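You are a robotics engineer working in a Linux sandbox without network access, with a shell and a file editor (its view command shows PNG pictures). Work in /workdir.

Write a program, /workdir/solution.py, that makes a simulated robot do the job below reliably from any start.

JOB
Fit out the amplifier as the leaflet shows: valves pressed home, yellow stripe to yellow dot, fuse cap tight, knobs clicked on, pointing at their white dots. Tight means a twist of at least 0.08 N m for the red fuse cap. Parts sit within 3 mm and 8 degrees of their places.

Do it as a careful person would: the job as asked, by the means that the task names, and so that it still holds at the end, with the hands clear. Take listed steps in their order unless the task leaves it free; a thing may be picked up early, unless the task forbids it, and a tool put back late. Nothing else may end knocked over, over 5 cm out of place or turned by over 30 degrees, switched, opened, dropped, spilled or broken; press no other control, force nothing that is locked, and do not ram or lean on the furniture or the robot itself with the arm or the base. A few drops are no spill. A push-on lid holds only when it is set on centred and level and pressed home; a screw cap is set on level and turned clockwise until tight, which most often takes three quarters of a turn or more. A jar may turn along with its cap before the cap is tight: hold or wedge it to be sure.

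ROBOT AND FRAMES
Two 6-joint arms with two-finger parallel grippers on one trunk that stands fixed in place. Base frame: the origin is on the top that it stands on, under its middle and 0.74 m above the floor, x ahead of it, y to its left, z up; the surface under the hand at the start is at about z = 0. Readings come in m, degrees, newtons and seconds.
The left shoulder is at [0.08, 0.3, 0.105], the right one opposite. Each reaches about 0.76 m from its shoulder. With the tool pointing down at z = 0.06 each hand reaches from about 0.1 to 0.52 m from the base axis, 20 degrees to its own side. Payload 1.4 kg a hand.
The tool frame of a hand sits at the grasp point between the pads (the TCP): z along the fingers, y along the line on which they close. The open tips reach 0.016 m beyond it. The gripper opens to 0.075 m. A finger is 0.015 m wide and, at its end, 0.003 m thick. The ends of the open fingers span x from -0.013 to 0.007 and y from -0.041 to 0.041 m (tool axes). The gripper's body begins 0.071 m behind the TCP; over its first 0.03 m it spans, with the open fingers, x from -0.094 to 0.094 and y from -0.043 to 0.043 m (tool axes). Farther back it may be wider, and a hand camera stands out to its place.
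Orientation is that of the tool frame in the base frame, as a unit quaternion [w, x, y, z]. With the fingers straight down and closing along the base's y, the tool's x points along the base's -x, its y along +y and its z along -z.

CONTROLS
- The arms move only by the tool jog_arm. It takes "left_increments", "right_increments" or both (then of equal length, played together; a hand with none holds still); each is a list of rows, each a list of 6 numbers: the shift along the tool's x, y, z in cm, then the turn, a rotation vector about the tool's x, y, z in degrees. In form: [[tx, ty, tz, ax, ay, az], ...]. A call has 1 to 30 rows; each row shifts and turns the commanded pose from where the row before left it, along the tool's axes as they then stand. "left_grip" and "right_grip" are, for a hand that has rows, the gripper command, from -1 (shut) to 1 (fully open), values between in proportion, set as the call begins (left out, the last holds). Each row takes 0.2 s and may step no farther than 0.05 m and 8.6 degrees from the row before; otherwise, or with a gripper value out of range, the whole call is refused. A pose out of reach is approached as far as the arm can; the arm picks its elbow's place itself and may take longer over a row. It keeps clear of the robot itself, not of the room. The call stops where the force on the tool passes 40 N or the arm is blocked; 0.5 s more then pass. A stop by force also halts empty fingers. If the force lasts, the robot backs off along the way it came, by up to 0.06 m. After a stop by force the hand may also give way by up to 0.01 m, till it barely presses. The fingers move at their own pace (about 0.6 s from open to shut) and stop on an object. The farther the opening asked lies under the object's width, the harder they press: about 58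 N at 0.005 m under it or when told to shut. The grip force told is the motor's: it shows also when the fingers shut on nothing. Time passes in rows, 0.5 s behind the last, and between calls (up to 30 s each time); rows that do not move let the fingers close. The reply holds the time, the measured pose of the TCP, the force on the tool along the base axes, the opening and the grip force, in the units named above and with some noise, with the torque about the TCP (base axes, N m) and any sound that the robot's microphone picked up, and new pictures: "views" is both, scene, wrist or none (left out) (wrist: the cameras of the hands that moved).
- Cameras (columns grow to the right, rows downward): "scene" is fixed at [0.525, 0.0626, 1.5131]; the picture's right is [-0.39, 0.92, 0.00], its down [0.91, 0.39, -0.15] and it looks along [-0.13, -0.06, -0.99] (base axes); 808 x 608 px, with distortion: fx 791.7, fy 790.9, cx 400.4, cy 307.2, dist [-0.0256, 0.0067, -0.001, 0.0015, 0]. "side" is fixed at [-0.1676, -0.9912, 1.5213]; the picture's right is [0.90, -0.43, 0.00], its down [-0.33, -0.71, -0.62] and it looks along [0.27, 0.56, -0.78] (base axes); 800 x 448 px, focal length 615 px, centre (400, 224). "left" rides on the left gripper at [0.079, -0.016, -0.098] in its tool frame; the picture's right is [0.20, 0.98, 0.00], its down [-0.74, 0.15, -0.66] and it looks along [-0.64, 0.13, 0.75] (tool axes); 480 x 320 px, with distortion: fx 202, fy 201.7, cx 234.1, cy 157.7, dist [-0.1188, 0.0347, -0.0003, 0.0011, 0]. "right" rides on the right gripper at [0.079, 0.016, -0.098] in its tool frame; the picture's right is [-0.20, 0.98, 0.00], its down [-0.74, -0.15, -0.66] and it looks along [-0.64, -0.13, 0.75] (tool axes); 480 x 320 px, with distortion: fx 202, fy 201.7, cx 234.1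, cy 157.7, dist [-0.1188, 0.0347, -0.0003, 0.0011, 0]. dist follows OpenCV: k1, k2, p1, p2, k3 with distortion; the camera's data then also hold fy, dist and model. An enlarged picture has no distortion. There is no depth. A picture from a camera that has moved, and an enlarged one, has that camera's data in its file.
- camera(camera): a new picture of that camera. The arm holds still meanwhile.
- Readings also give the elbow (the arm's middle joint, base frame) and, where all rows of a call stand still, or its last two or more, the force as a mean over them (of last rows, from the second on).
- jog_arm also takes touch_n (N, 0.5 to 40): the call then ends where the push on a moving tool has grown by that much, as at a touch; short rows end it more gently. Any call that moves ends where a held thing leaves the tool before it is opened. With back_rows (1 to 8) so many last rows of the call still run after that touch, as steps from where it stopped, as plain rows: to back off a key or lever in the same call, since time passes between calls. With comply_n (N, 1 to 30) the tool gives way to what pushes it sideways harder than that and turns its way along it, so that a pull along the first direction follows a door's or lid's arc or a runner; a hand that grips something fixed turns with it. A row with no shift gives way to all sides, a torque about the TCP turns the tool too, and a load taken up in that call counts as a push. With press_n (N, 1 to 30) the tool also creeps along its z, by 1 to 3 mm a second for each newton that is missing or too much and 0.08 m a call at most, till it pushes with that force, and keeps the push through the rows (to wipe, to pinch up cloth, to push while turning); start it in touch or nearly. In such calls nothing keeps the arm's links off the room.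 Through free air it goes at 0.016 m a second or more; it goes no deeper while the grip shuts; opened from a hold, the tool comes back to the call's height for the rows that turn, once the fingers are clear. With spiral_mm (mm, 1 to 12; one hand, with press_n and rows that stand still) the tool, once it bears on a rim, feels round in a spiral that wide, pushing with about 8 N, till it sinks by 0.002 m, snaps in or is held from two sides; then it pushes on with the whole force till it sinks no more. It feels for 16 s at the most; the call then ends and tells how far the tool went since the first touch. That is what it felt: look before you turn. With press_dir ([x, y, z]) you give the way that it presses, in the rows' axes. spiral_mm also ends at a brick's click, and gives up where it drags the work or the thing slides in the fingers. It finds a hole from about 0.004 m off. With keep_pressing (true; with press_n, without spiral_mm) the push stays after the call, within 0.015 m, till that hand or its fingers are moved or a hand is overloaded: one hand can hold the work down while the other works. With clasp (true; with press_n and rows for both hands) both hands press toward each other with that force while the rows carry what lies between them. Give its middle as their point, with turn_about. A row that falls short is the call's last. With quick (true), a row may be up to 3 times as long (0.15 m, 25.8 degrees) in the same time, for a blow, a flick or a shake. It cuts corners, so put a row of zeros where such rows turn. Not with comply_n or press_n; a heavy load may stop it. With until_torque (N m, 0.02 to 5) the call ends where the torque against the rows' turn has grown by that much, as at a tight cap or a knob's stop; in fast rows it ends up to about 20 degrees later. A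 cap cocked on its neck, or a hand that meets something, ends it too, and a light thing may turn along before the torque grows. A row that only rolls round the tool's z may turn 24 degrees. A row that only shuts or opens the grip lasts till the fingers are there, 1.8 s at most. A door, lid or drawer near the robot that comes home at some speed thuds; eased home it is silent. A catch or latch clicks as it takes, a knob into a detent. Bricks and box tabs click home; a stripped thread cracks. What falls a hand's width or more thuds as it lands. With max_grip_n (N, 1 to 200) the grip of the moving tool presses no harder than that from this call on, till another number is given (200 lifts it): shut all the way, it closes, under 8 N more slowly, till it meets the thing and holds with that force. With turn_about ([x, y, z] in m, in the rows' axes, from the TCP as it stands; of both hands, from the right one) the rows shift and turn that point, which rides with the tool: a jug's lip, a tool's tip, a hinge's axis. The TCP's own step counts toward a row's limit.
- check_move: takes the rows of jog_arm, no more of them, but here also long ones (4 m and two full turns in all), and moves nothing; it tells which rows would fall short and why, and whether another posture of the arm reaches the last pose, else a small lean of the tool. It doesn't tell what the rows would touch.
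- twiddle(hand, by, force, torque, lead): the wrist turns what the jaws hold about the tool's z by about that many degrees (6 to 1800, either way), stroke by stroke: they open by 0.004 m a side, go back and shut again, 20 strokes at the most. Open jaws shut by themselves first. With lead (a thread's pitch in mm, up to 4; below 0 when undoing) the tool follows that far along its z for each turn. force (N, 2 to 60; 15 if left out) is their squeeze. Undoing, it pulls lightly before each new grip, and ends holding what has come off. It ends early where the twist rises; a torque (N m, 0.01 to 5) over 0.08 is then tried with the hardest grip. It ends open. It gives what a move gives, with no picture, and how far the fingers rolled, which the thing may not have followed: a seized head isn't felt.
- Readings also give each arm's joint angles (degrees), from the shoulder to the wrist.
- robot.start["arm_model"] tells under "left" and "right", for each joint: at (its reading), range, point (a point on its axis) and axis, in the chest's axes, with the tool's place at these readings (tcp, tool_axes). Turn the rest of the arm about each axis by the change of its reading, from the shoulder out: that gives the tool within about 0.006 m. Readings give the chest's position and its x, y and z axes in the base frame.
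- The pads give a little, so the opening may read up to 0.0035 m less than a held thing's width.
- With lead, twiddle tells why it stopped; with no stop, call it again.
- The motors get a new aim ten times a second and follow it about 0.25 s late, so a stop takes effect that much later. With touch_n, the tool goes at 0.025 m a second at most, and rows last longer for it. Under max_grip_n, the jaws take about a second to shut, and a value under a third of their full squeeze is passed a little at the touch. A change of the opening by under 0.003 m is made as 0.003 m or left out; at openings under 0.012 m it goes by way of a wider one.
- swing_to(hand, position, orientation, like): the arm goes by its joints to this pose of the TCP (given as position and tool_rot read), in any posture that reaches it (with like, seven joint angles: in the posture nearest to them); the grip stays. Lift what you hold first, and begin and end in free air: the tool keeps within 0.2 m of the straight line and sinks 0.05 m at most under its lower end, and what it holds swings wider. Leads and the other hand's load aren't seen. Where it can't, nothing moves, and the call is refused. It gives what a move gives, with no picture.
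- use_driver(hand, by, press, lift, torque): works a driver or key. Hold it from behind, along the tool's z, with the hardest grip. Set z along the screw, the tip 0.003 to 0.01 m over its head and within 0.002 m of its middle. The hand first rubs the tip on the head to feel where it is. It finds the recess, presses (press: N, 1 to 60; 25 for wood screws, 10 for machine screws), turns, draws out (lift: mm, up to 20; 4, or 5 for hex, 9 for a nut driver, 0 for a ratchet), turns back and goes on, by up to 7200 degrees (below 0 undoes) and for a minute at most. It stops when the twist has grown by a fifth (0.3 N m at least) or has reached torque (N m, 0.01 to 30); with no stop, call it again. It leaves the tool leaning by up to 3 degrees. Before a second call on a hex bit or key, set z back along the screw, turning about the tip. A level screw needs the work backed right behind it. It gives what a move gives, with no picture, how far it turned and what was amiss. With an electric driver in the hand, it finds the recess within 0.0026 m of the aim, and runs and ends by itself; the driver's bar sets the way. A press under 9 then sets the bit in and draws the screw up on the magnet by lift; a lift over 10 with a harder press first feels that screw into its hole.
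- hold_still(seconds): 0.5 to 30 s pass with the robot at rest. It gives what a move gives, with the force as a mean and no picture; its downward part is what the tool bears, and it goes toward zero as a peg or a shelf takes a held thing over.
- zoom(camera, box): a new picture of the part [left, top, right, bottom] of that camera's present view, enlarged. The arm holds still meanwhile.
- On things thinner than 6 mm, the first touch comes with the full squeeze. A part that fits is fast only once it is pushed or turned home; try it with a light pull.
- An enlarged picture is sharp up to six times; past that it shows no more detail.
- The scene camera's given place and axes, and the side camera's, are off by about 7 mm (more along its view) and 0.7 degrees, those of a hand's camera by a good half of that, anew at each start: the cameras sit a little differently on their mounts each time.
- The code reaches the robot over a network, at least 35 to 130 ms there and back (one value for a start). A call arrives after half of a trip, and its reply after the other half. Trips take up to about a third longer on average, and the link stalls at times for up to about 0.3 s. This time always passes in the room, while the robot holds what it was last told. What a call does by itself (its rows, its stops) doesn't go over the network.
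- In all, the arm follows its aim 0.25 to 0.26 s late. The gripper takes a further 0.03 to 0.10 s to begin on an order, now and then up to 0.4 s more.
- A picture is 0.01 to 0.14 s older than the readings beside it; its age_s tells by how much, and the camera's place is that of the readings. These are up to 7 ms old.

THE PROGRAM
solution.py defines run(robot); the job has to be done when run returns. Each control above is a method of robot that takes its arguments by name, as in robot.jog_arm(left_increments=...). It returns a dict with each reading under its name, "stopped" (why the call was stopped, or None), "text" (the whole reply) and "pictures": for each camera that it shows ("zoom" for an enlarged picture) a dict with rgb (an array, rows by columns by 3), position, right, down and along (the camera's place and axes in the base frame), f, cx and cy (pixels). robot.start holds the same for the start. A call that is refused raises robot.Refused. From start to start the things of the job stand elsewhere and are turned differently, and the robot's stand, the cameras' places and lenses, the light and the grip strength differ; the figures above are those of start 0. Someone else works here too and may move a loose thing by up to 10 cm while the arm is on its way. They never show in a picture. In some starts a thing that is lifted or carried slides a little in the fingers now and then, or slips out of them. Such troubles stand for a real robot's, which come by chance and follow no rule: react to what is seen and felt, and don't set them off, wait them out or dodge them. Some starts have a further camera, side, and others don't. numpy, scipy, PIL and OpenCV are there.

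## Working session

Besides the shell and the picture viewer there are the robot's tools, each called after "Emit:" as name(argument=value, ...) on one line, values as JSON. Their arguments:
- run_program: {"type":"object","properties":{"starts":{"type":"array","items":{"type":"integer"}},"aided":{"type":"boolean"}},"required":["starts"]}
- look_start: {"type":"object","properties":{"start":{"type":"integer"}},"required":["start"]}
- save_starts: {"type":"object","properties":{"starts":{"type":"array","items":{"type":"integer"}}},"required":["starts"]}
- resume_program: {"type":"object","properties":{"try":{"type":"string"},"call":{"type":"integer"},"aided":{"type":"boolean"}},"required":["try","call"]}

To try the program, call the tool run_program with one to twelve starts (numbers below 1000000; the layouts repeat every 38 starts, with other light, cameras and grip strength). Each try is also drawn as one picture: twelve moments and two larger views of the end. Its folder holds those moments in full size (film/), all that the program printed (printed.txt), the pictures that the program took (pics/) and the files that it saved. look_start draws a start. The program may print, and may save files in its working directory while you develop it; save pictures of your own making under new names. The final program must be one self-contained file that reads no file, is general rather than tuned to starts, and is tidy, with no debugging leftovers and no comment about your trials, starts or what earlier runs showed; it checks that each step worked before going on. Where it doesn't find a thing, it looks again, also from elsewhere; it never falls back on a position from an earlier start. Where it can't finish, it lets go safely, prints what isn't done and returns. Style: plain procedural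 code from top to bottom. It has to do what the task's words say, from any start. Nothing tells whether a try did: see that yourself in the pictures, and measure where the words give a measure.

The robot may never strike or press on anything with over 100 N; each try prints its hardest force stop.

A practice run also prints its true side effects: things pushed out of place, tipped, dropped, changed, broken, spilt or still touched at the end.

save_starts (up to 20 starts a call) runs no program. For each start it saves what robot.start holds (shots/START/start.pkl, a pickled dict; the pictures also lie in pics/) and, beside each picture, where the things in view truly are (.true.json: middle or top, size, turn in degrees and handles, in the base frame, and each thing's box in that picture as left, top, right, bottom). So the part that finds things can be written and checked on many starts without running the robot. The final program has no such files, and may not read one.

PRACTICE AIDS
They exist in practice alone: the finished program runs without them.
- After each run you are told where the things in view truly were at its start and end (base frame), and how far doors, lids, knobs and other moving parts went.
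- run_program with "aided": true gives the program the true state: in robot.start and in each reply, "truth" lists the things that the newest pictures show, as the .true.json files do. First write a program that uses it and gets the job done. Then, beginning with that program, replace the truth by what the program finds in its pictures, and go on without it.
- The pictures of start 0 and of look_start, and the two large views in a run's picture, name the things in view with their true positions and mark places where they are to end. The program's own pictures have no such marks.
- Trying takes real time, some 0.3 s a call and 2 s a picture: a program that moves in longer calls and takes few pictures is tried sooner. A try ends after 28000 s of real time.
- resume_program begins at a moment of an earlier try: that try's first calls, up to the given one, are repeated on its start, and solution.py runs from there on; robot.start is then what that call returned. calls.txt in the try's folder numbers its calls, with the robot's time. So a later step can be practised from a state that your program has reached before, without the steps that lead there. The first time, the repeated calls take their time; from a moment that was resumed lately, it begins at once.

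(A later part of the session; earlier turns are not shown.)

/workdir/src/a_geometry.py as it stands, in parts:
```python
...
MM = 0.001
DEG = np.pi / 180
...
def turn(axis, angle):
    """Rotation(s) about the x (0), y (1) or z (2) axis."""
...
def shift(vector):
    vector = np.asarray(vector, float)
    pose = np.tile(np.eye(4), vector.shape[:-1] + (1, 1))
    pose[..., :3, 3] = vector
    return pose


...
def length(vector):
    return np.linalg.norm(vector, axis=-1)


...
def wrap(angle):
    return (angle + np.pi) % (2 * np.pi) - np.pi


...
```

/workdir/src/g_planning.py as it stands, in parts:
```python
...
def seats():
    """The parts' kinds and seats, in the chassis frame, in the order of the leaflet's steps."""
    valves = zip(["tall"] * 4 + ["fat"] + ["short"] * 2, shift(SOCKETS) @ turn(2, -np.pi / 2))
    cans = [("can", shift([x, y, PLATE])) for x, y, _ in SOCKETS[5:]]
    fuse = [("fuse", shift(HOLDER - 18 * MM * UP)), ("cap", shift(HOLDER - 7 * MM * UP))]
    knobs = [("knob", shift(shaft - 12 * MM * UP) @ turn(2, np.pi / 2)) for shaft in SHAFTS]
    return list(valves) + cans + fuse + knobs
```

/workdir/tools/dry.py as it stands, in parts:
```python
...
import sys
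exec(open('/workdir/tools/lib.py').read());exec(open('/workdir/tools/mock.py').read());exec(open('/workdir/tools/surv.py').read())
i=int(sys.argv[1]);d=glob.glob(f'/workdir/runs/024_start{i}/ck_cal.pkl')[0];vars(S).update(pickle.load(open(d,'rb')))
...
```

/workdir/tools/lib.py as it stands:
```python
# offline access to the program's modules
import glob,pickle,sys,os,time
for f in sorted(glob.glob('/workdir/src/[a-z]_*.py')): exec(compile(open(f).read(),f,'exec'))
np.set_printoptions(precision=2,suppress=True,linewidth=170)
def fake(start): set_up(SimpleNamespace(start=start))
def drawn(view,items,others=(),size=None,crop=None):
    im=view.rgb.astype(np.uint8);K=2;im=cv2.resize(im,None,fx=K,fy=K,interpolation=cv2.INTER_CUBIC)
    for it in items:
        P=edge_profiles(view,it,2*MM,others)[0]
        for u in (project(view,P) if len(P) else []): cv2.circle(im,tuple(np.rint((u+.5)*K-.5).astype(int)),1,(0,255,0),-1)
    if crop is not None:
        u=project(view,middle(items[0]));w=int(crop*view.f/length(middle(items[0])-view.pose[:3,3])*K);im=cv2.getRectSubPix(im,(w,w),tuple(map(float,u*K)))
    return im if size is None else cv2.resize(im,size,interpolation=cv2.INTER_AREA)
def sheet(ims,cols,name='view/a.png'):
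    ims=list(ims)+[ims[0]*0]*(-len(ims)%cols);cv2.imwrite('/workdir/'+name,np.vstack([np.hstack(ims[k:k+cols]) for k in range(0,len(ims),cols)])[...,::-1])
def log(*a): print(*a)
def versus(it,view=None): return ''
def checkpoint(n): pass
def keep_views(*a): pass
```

View /workdir/runs/048_start259/film.png

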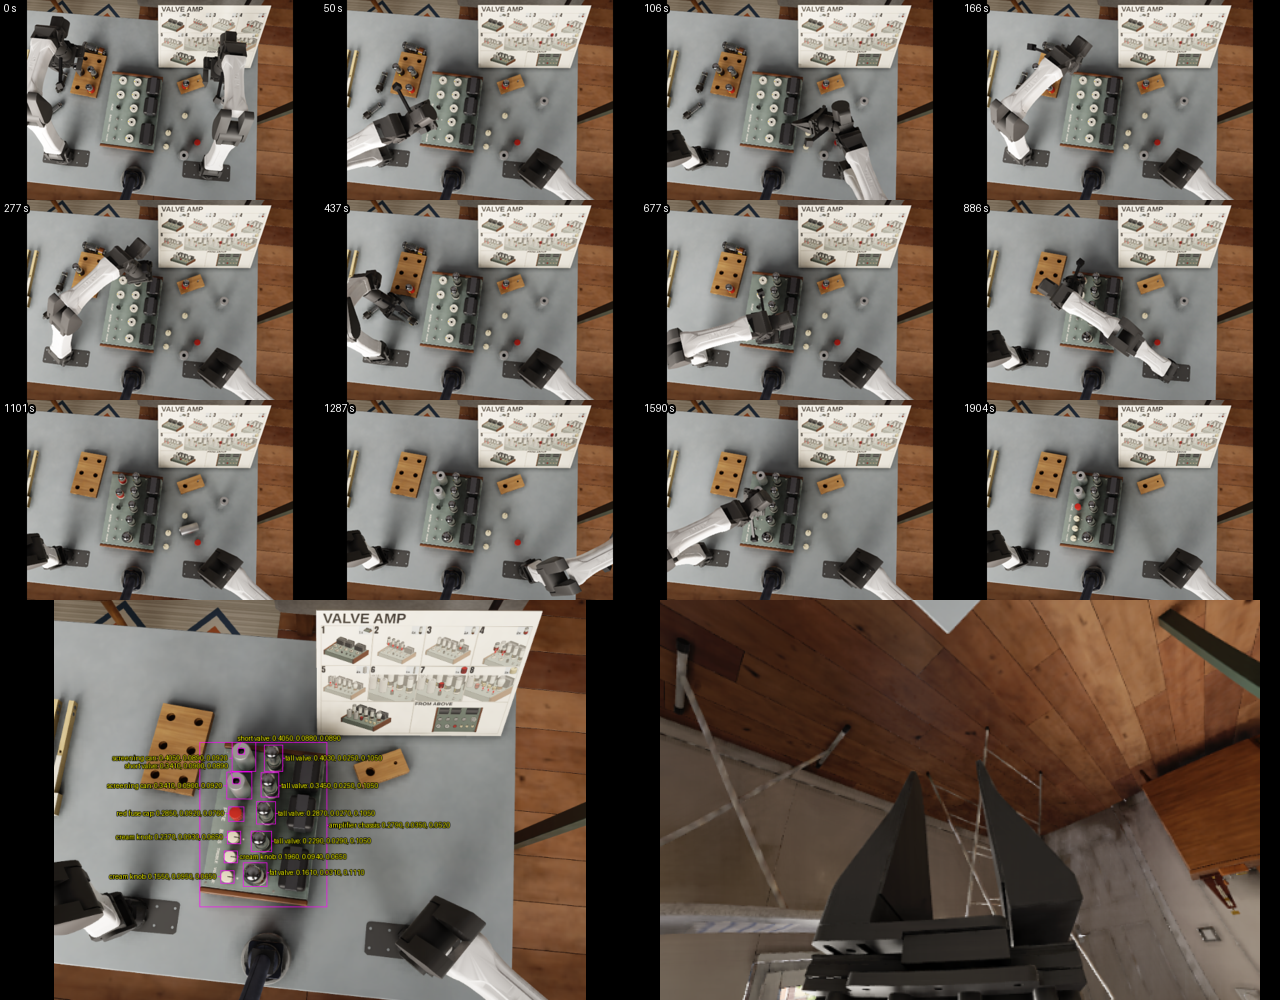

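View /workdir/runs/048_start249/film.png

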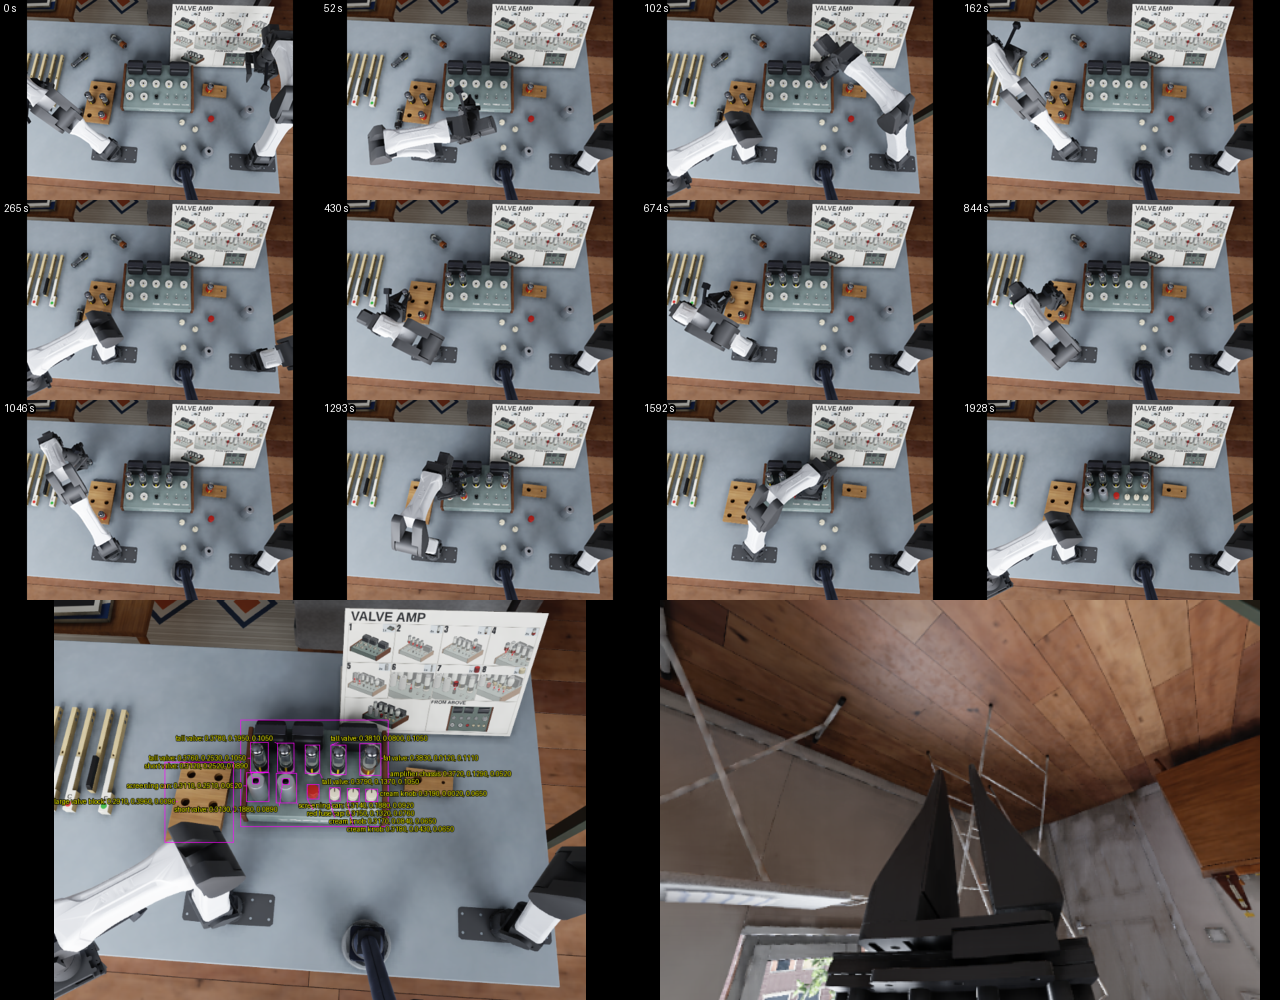

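```bash
cd /workdir; export OMP_NUM_THREADS=1 OPENBLAS_NUM_THREADS=1; ls runs/048_start259/pics | head -4; ls runs/048_start259/pics | wc -l; cat > /tmp/chk.py <<'EOF'
exec(open('/workdir/tools/lib.py').read())
D={241:"352 -345 -88|c 293 -287 92 0,c 292 -223 92 0,t 359 -337 105 -89,t 355 -221 105 -90,t 360 -395 105 -85,t 357 -279 105 -88,f 362 -463 110 -87,s 293 -286 89 -87,s 291 -223 89 -90,p 295 -342 76 0,k 296 -390 65 -86,k 298 -472 65 -87,k 297 -431 65 -88",
242:"380 -56 -87|c 320 2 92 0,c 316 65 92 0,t 387 -47 105 -88,t 384 11 105 -89,t 381 68 105 -87,t 389 -105 105 -88,f 393 -173 111 -89,s 320 1 89 -88,s 317 65 89 -87,p 323 -54 76 0,k 329 -184 65 -87,k 327 -143 65 -87,k 325 -102 65 -88",
245:"381 137 -91|c 325 198 92 0,c 326 261 92 0,t 390 203 105 -91,t 389 145 105 -90,t 389 261 105 -92,t 388 87 105 -92,f 387 19 111 -92,s 325 262 89 -89,s 325 198 89 -92,p 325 142 76 0,k 323 12 65 -91,k 324 94 65 -89,k 324 53 65 -91",
246:"361 133 180|c 421 190 92 0,c 487 190 92 0,t 369 125 105 180,t 485 125 105 180,t 427 125 105 180,t 311 126 105 179,f 243 125 111 180,s 422 189 89 -179,s 486 190 89 180,p 366 190 76 0,k 236 191 65 179,k 318 190 65 179,k 277 191 65 180",
247:"390 147 -87|c 328 268 92 0,c 330 205 92 0,t 400 97 105 -88,t 393 271 105 -87,t 395 213 105 -87,t 398 155 105 -86,f 403 29 111 -88,s 328 268 89 -89,s 330 204 89 -86,p 333 148 76 0,k 335 100 65 -88,k 337 59 65 -85,k 339 18 65 -87",
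248:"335 -10 -90|c 277 114 92 0,c 279 49 92 0,t 342 -2 105 -87,t 342 114 105 -90,t 342 56 105 -90,t 341 -60 105 -88,f 343 -128 111 -89,s 278 114 89 -91,s 278 50 89 -91,p 278 -6 76 0,k 278 -95 65 -91,k 278 -54 65 -92,k 278 -136 65 -90",
249:"372 129 -88|c 311 251 92 0,c 314 188 92 0,t 381 80 105 -88,t 376 253 105 -88,t 378 195 105 -88,t 379 137 105 -88,f 383 12 111 -89,s 313 188 89 -90,s 312 252 89 -92,p 315 132 76 0,k 317 84 65 -87,k 319 2 65 -88,k 318 43 65 -88",
250:"335 -10 -90|c 278 51 92 0,c 277 114 92 0,t 342 114 105 -92,t 342 -2 105 -91,t 342 56 105 -86,t 343 -60 105 -90,f 343 -128 111 -94,s 278 50 89 -89,s 277 114 89 -89,p 278 -6 76 0,k 278 -95 65 -90,k 278 -136 65 -91,k 278 -54 65 -88",
251:"375 -157 -92|c 320 -95 92 0,c 322 -31 92 0,t 382 -149 105 -93,t 388 -34 105 -92,t 385 -91 105 -91,t 380 -207 105 -92,f 377 -275 111 -91,s 323 -31 89 -91,s 320 -95 89 -94,p 318 -151 76 0,k 316 -199 65 -94,k 313 -281 65 -92,k 315 -240 65 -92",
258:"399 80 -91|c 342 141 92 0,c 343 205 92 0,t 406 146 105 -90,t 408 204 105 -91,t 405 30 105 -94,t 406 88 105 -92,f 405 -38 111 -91,s 343 205 89 -90,s 342 141 89 -91,p 342 85 76 0,k 341 -4 65 -91,k 341 -45 65 -92,k 342 37 65 -90",
259:"279 35 178|c 341 90 92 0,c 405 89 92 0,t 229 29 105 179,t 403 25 105 179,t 345 25 105 180,t 287 27 105 -179,f 161 31 111 176,s 341 90 89 179,s 405 88 89 179,p 285 92 76 0,k 196 94 65 178,k 237 93 65 176,k 155 95 65 178",
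261:"390 27 -91|c 335 152 92 0,c 334 88 92 0,t 397 35 105 -91,t 398 151 105 -90,t 396 -23 105 -91,t 398 93 105 -93,f 395 -91 111 -93,s 333 88 89 -91,s 334 152 89 -91,p 333 32 76 0,k 332 -57 65 -91,k 332 -16 65 -90,k 331 -98 65 -91"}
K=dict(c='can',t='tall',f='fat',s='short',p='cap',k='knob');Z=dict(c=92,t=105,f=111,s=89,p=76,k=65)
for n,d in D.items():
    c,r=d.split('|');x,y,yaw=map(float,c.split());F=shift([x*MM,y*MM,0])@turn(2,yaw*DEG);rows=[];used=set()
    for e in r.split(','):
        k,*v=e.split();v=np.array(v,float);ss=[(i,(F@s)[:2,3]/MM) for i,(kind,s) in enumerate(seats()) if kind==K[k]]
        i,p=min(ss,key=lambda s:length(s[1]-v[:2]));used.add(i);rows.append([*(v[:2]-p),v[2]-Z[k],0 if k in 'cp' else wrap((v[3]-yaw)*DEG)/DEG])
    rows=np.array(rows);print(n,len(used),'seats; max off %.1f mm, dz %.0f mm, spin %.0f deg'%(length(rows[:,:2]).max(),abs(rows[:,2]).max(),abs(rows[:,3]).max()))
import re
ims=[]
for n in D:
    f=f'/workdir/runs/048_start{n}';T=[float(t) for t in re.findall(r'(\d+) s: fitted a fuse',open(f+'/printed.txt').read())]
    calls=[l.split() for l in open(f+'/calls.txt') if l[0].isdigit()];zs=[(int(c[0]),float(c[1])) for c in calls if c[3]=='zoom']
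    pics=sorted(glob.glob(f+'/pics/*zoom*.png'),key=lambda p:int(re.findall(r'\d+',os.path.basename(p))[0]))
    for t in T:
        k=max(i for i,z in enumerate(zs) if z[1]<=t+.6)
        if len(pics)!=len(zs):print('count',n,len(pics),len(zs))
        im=cv2.resize(cv2.imread(pics[min(k,len(pics)-1)])[...,::-1],(255,170));cv2.putText(im,str(n),(4,18),0,.6,(255,255,0),2);ims.append(im)
sheet(ims,6)
EOF
python3 /tmp/chk.py
```

```text
000_left.json
000_left.png
000_right.json
000_right.png
538
241 13 seats; max off 2.3 mm, dz 1 mm, spin 3 deg
242 13 seats; max off 1.7 mm, dz 0 mm, spin 2 deg
245 13 seats; max off 2.5 mm, dz 0 mm, spin 2 deg
246 13 seats; max off 2.2 mm, dz 0 mm, spin 1 deg
247 13 seats; max off 3.5 mm, dz 0 mm, spin 2 deg
248 13 seats; max off 2.2 mm, dz 0 mm, spin 3 deg
249 13 seats; max off 2.5 mm, dz 0 mm, spin 4 deg
250 13 seats; max off 2.0 mm, dz 0 mm, spin 4 deg
251 13 seats; max off 2.8 mm, dz 0 mm, spin 2 deg
258 13 seats; max off 2.2 mm, dz 0 mm, spin 3 deg
259 13 seats; max off 2.4 mm, dz 0 mm, spin 3 deg
261 13 seats; max off 1.5 mm, dz 0 mm, spin 2 deg
```

View /workdir/view/a.png

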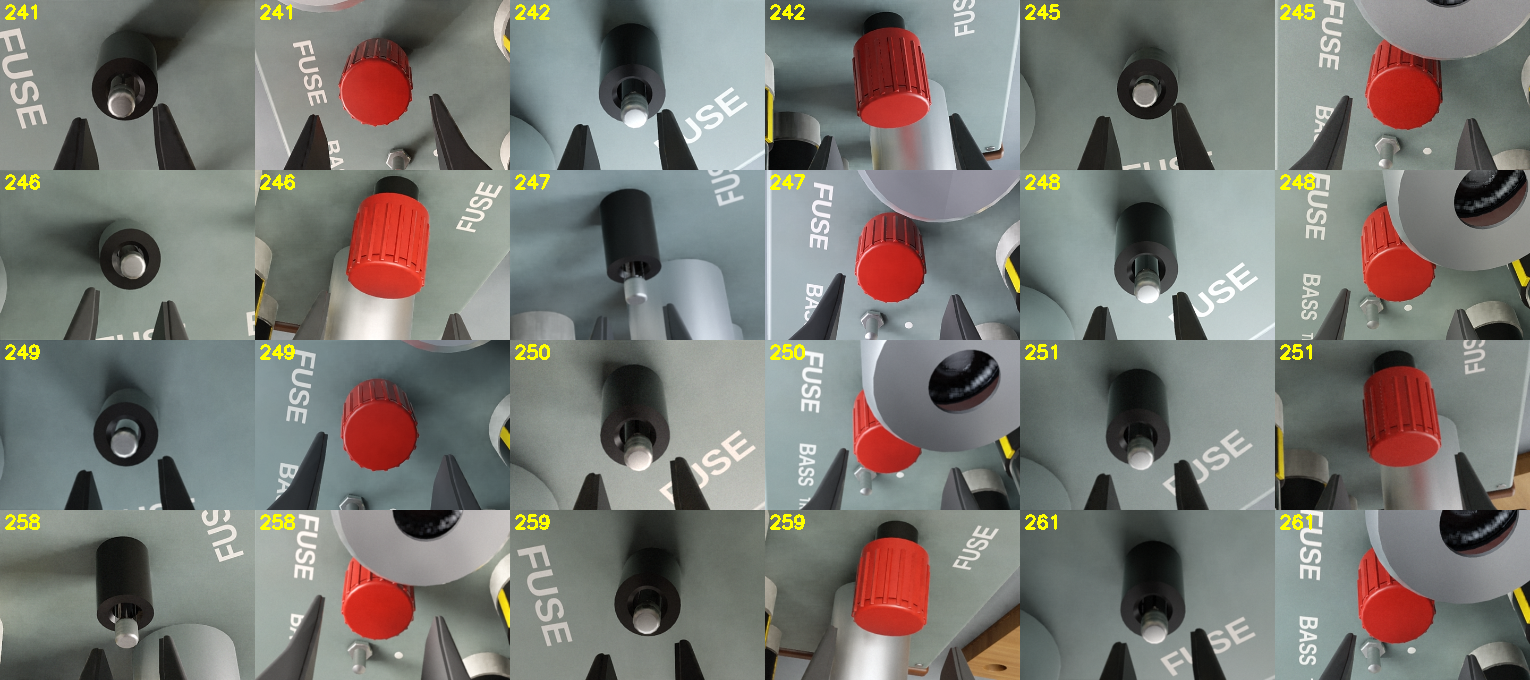

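```bash
cd /workdir; cmp solution.py old/solution_048.py && echo same; wc -l solution.py; cat /tmp/chk.py | head -80; ls; ls tries 2>/dev/null | tail -15
```

```text
same
2506 solution.py
exec(open('/workdir/tools/lib.py').read())
D={241:"352 -345 -88|c 293 -287 92 0,c 292 -223 92 0,t 359 -337 105 -89,t 355 -221 105 -90,t 360 -395 105 -85,t 357 -279 105 -88,f 362 -463 110 -87,s 293 -286 89 -87,s 291 -223 89 -90,p 295 -342 76 0,k 296 -390 65 -86,k 298 -472 65 -87,k 297 -431 65 -88",
242:"380 -56 -87|c 320 2 92 0,c 316 65 92 0,t 387 -47 105 -88,t 384 11 105 -89,t 381 68 105 -87,t 389 -105 105 -88,f 393 -173 111 -89,s 320 1 89 -88,s 317 65 89 -87,p 323 -54 76 0,k 329 -184 65 -87,k 327 -143 65 -87,k 325 -102 65 -88",
245:"381 137 -91|c 325 198 92 0,c 326 261 92 0,t 390 203 105 -91,t 389 145 105 -90,t 389 261 105 -92,t 388 87 105 -92,f 387 19 111 -92,s 325 262 89 -89,s 325 198 89 -92,p 325 142 76 0,k 323 12 65 -91,k 324 94 65 -89,k 324 53 65 -91",
246:"361 133 180|c 421 190 92 0,c 487 190 92 0,t 369 125 105 180,t 485 125 105 180,t 427 125 105 180,t 311 126 105 179,f 243 125 111 180,s 422 189 89 -179,s 486 190 89 180,p 366 190 76 0,k 236 191 65 179,k 318 190 65 179,k 277 191 65 180",
247:"390 147 -87|c 328 268 92 0,c 330 205 92 0,t 400 97 105 -88,t 393 271 105 -87,t 395 213 105 -87,t 398 155 105 -86,f 403 29 111 -88,s 328 268 89 -89,s 330 204 89 -86,p 333 148 76 0,k 335 100 65 -88,k 337 59 65 -85,k 339 18 65 -87",
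248:"335 -10 -90|c 277 114 92 0,c 279 49 92 0,t 342 -2 105 -87,t 342 114 105 -90,t 342 56 105 -90,t 341 -60 105 -88,f 343 -128 111 -89,s 278 114 89 -91,s 278 50 89 -91,p 278 -6 76 0,k 278 -95 65 -91,k 278 -54 65 -92,k 278 -136 65 -90",
249:"372 129 -88|c 311 251 92 0,c 314 188 92 0,t 381 80 105 -88,t 376 253 105 -88,t 378 195 105 -88,t 379 137 105 -88,f 383 12 111 -89,s 313 188 89 -90,s 312 252 89 -92,p 315 132 76 0,k 317 84 65 -87,k 319 2 65 -88,k 318 43 65 -88",
250:"335 -10 -90|c 278 51 92 0,c 277 114 92 0,t 342 114 105 -92,t 342 -2 105 -91,t 342 56 105 -86,t 343 -60 105 -90,f 343 -128 111 -94,s 278 50 89 -89,s 277 114 89 -89,p 278 -6 76 0,k 278 -95 65 -90,k 278 -136 65 -91,k 278 -54 65 -88",
251:"375 -157 -92|c 320 -95 92 0,c 322 -31 92 0,t 382 -149 105 -93,t 388 -34 105 -92,t 385 -91 105 -91,t 380 -207 105 -92,f 377 -275 111 -91,s 323 -31 89 -91,s 320 -95 89 -94,p 318 -151 76 0,k 316 -199 65 -94,k 313 -281 65 -92,k 315 -240 65 -92",
258:"399 80 -91|c 342 141 92 0,c 343 205 92 0,t 406 146 105 -90,t 408 204 105 -91,t 405 30 105 -94,t 406 88 105 -92,f 405 -38 111 -91,s 343 205 89 -90,s 342 141 89 -91,p 342 85 76 0,k 341 -4 65 -91,k 341 -45 65 -92,k 342 37 65 -90",
259:"279 35 178|c 341 90 92 0,c 405 89 92 0,t 229 29 105 179,t 403 25 105 179,t 345 25 105 180,t 287 27 105 -179,f 161 31 111 176,s 341 90 89 179,s 405 88 89 179,p 285 92 76 0,k 196 94 65 178,k 237 93 65 176,k 155 95 65 178",
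261:"390 27 -91|c 335 152 92 0,c 334 88 92 0,t 397 35 105 -91,t 398 151 105 -90,t 396 -23 105 -91,t 398 93 105 -93,f 395 -91 111 -93,s 333 88 89 -91,s 334 152 89 -91,p 333 32 76 0,k 332 -57 65 -91,k 332 -16 65 -90,k 331 -98 65 -91"}
K=dict(c='can',t='tall',f='fat',s='short',p='cap',k='knob');Z=dict(c=92,t=105,f=111,s=89,p=76,k=65)
for n,d in D.items():
    c,r=d.split('|');x,y,yaw=map(float,c.split());F=shift([x*MM,y*MM,0])@turn(2,yaw*DEG);rows=[];used=set()
    for e in r.split(','):
        k,*v=e.split();v=np.array(v,float);ss=[(i,(F@s)[:2,3]/MM) for i,(kind,s) in enumerate(seats()) if kind==K[k]]
        i,p=min(ss,key=lambda s:length(s[1]-v[:2]));used.add(i);rows.append([*(v[:2]-p),v[2]-Z[k],0 if k in 'cp' else wrap((v[3]-yaw)*DEG)/DEG])
    rows=np.array(rows);print(n,len(used),'seats; max off %.1f mm, dz %.0f mm, spin %.0f deg'%(length(rows[:,:2]).max(),abs(rows[:,2]).max(),abs(rows[:,3]).max()))
import re
ims=[]
for n in D:
    f=f'/workdir/runs/048_start{n}';T=[float(t) for t in re.findall(r'(\d+) s: fitted a fuse',open(f+'/printed.txt').read())]
    calls=[l.split() for l in open(f+'/calls.txt') if l[0].isdigit()];zs=[(int(c[0]),float(c[1])) for c in calls if c[3]=='zoom']
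    pics=sorted(glob.glob(f+'/pics/*zoom*.png'),key=lambda p:int(re.findall(r'\d+',os.path.basename(p))[0]))
    for t in T:
        k=max(i for i,z in enumerate(zs) if z[1]<=t+.6)
        if len(pics)!=len(zs):print('count',n,len(pics),len(zs))
        im=cv2.resize(cv2.imread(pics[min(k,len(pics)-1)])[...,::-1],(255,170));cv2.putText(im,str(n),(4,18),0,.6,(255,255,0),2);ims.append(im)
sheet(ims,6)
__pycache__
data
dev
old
pics
runs
shots
solution.py
src
start0
tools
view
```

```bash
cd /workdir; export OMP_NUM_THREADS=1 OPENBLAS_NUM_THREADS=1
python3 - <<'E'
src=open('/tmp/chk.py').read().split("for n,d in D.items():")[0]
exec(src)
S=seats()
print([(k,np.round(s[:2,3]/MM,1).tolist()) for k,s in S])
R={}
for n,d in D.items():
    c,r=d.split('|');x,y,yaw=map(float,c.split());F=shift([x*MM,y*MM,0])@turn(2,yaw*DEG);P={};
    for e in r.split(','):
        k,*v=e.split();v=np.array(v,float);ss=[(i,(F@s)[:2,3]/MM) for i,(kind,s) in enumerate(S) if kind==K[k]]
        i,p=min(ss,key=lambda s:length(s[1]-v[:2]));P[i]=v[:2]
    A=np.array([S[i][1][:2,3]/MM for i in sorted(P)]);B=np.array([P[i] for i in sorted(P)])
    loc=(B-[x,y])@F[:2,:2]-A
    a,b=A-A.mean(0),B-B.mean(0)
    th=np.arctan2((a[:,0]*b[:,1]-a[:,1]*b[:,0]).sum(),(a*b).sum())
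    Rm=np.array([[np.cos(th),-np.sin(th)],[np.sin(th),np.cos(th)]])
    res=b@Rm-a
    mid=B.mean(0)-Rm@A.mean(0)
    R[n]=res
    print(n,'fit yaw %.2f (told %d)'%(np.degrees(th),yaw),'mid - told (chassis axes)',np.round((mid-[x,y])@Rm,1),'max residual %.1f'%np.hypot(*res.T).max(),'raw max %.1f'%np.hypot(*loc.T).max(), S[int(np.hypot(*loc.T).argmax())][0])
print(np.round(np.mean(list(R.values()),0),1).tolist())
E
ls runs/048_start247; ls shots | head -50; ls shots/0 shots/0/* | head -30
```

```text
[('tall', [-124.0, 6.0]), ('tall', [-66.0, 6.0]), ('tall', [-8.0, 6.0]), ('tall', [50.0, 6.0]), ('fat', [118.0, 6.0]), ('short', [-124.0, -58.0]), ('short', [-60.0, -58.0]), ('can', [-124.0, -58.0]), ('can', [-60.0, -58.0]), ('fuse', [-4.0, -58.0]), ('cap', [-4.0, -58.0]), ('knob', [44.0, -58.0]), ('knob', [85.0, -58.0]), ('knob', [126.0, -58.0])]
241 fit yaw -88.48 (told -88) mid - told (chassis axes) [-0.   0.8] max residual 0.7 raw max 2.3 can
242 fit yaw -87.16 (told -87) mid - told (chassis axes) [-0.5  0.9] max residual 1.0 raw max 1.7 tall
245 fit yaw -90.57 (told -91) mid - told (chassis axes) [-0.2  1.5] max residual 0.9 raw max 2.5 knob
246 fit yaw 179.73 (told 180) mid - told (chassis axes) [-0.5  1.2] max residual 1.5 raw max 2.2 can
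247 fit yaw -87.50 (told -87) mid - told (chassis axes) [0.4 1.4] max residual 1.3 raw max 3.5 tall
248 fit yaw -89.92 (told -90) mid - told (chassis axes) [0. 1.] max residual 1.4 raw max 2.2 can
249 fit yaw -88.32 (told -88) mid - told (chassis axes) [-0.4  1.4] max residual 1.1 raw max 2.5 short
250 fit yaw -89.80 (told -90) mid - told (chassis axes) [-0.2  1. ] max residual 1.0 raw max 2.0 tall
251 fit yaw -92.26 (told -92) mid - told (chassis axes) [0.1 0.9] max residual 1.3 raw max 2.8 tall
258 fit yaw -90.56 (told -91) mid - told (chassis axes) [-0.3  0.9] max residual 0.9 raw max 2.2 knob
259 fit yaw 178.45 (told 178) mid - told (chassis axes) [-0.4  1.3] max residual 0.9 raw max 2.4 knob
261 fit yaw -90.78 (told -91) mid - told (chassis axes) [-0.2  0.8] max residual 0.6 raw max 1.5 knob
[[0.2, 0.2], [0.1, 0.3], [0.1, 0.3], [0.1, -0.0], [0.1, 0.3], [-0.0, -0.2], [-0.1, -0.2], [0.1, -0.4], [-0.1, -0.0], [-0.1, -0.0], [-0.1, -0.0], [-0.1, -0.0], [-0.1, -0.1]]
calls.txt
film
film.png
pics
printed.txt
solution.py
0
1
10
11
12
13
14
15
16
17
18
19
2
20
21
22
23
24
25
26
27
28
29
3
30
31
32
33
34
35
36
37
38
39
4
5
6
7
8
9
shots/0/start.pkl

shots/0:
pics
start.pkl

shots/0/pics:
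000_left.json
000_left.png
000_left.true.json
000_right.json
000_right.png
000_right.true.json
000_scene.json
000_scene.png
000_scene.true.json
000_side.json
000_side.png
000_side.true.json
```

```bash
cd /workdir; sed -n 1,60p solution.py
```

```text
"""Fit out the valve amplifier as its leaflet shows.

The chassis is the measuring standard: the fixed cameras and both arms are
calibrated against its sockets, and all poses (4x4 matrices, metres) live in
the frame that results.  Each part is then found, picked up, set down and
gripped anew where its final grip is out of reach, fitted, and checked.
"""
from contextlib import suppress
from types import SimpleNamespace

import cv2
import numpy as np
from scipy import ndimage
from scipy.optimize import least_squares
from scipy.spatial.transform import Rotation

MM = 0.001
DEG = np.pi / 180
UP = np.array([0.0, 0.0, 1.0])

S = SimpleNamespace()  # what is known of the robot and the table during a run


class Setback(Exception):
    """A step did not work out; the caller looks again and tries anew."""


# ---------------------------------------------------------------- poses

def turn(axis, angle):
    """Rotation(s) about the x (0), y (1) or z (2) axis."""
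    angle = np.asarray(angle, float)
    i, j = (axis + 1) % 3, (axis + 2) % 3
    pose = np.zeros(angle.shape + (4, 4))
    pose[..., axis, axis] = pose[..., 3, 3] = 1
    pose[..., i, i] = pose[..., j, j] = np.cos(angle)
    pose[..., j, i] = np.sin(angle)
    pose[..., i, j] = -pose[..., j, i]
    return pose


def shift(vector):
    vector = np.asarray(vector, float)
    pose = np.tile(np.eye(4), vector.shape[:-1] + (1, 1))
    pose[..., :3, 3] = vector
    return pose


def lifted(pose, height):
    return shift(np.multiply.outer(height, UP)) @ pose


def inverse(pose):
    result = pose.copy()
    result[..., :3, :3] = np.swapaxes(pose[..., :3, :3], -1, -2)
    result[..., :3, 3] = -(result[..., :3, :3] @ pose[..., :3, 3:])[..., 0]
    return result


def carry(pose, points):
```

```bash
cd /workdir; ls runs | sed 's/.*_start//' | sort -n | uniq | tr '\n' ' '; echo; df -h /workdir | tail -1; free -m | head -2; pgrep -af python | head
```

```text
0 1 2 3 4 5 6 7 8 9 10 11 12 38 39 40 41 42 43 44 45 46 47 48 49 50 51 52 53 54 55 56 57 58 59 60 61 62 63 64 65 66 67 68 69 70 71 72 73 74 75 76 77 78 79 80 81 82 83 84 85 86 87 241 242 245 246 247 248 249 250 251 258 259 261 
/dev/vda        252G   34G   48G  42% /
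               total        used        free      shared  buff/cache   available
Mem:            3984         402        2981          13         888        3581
```

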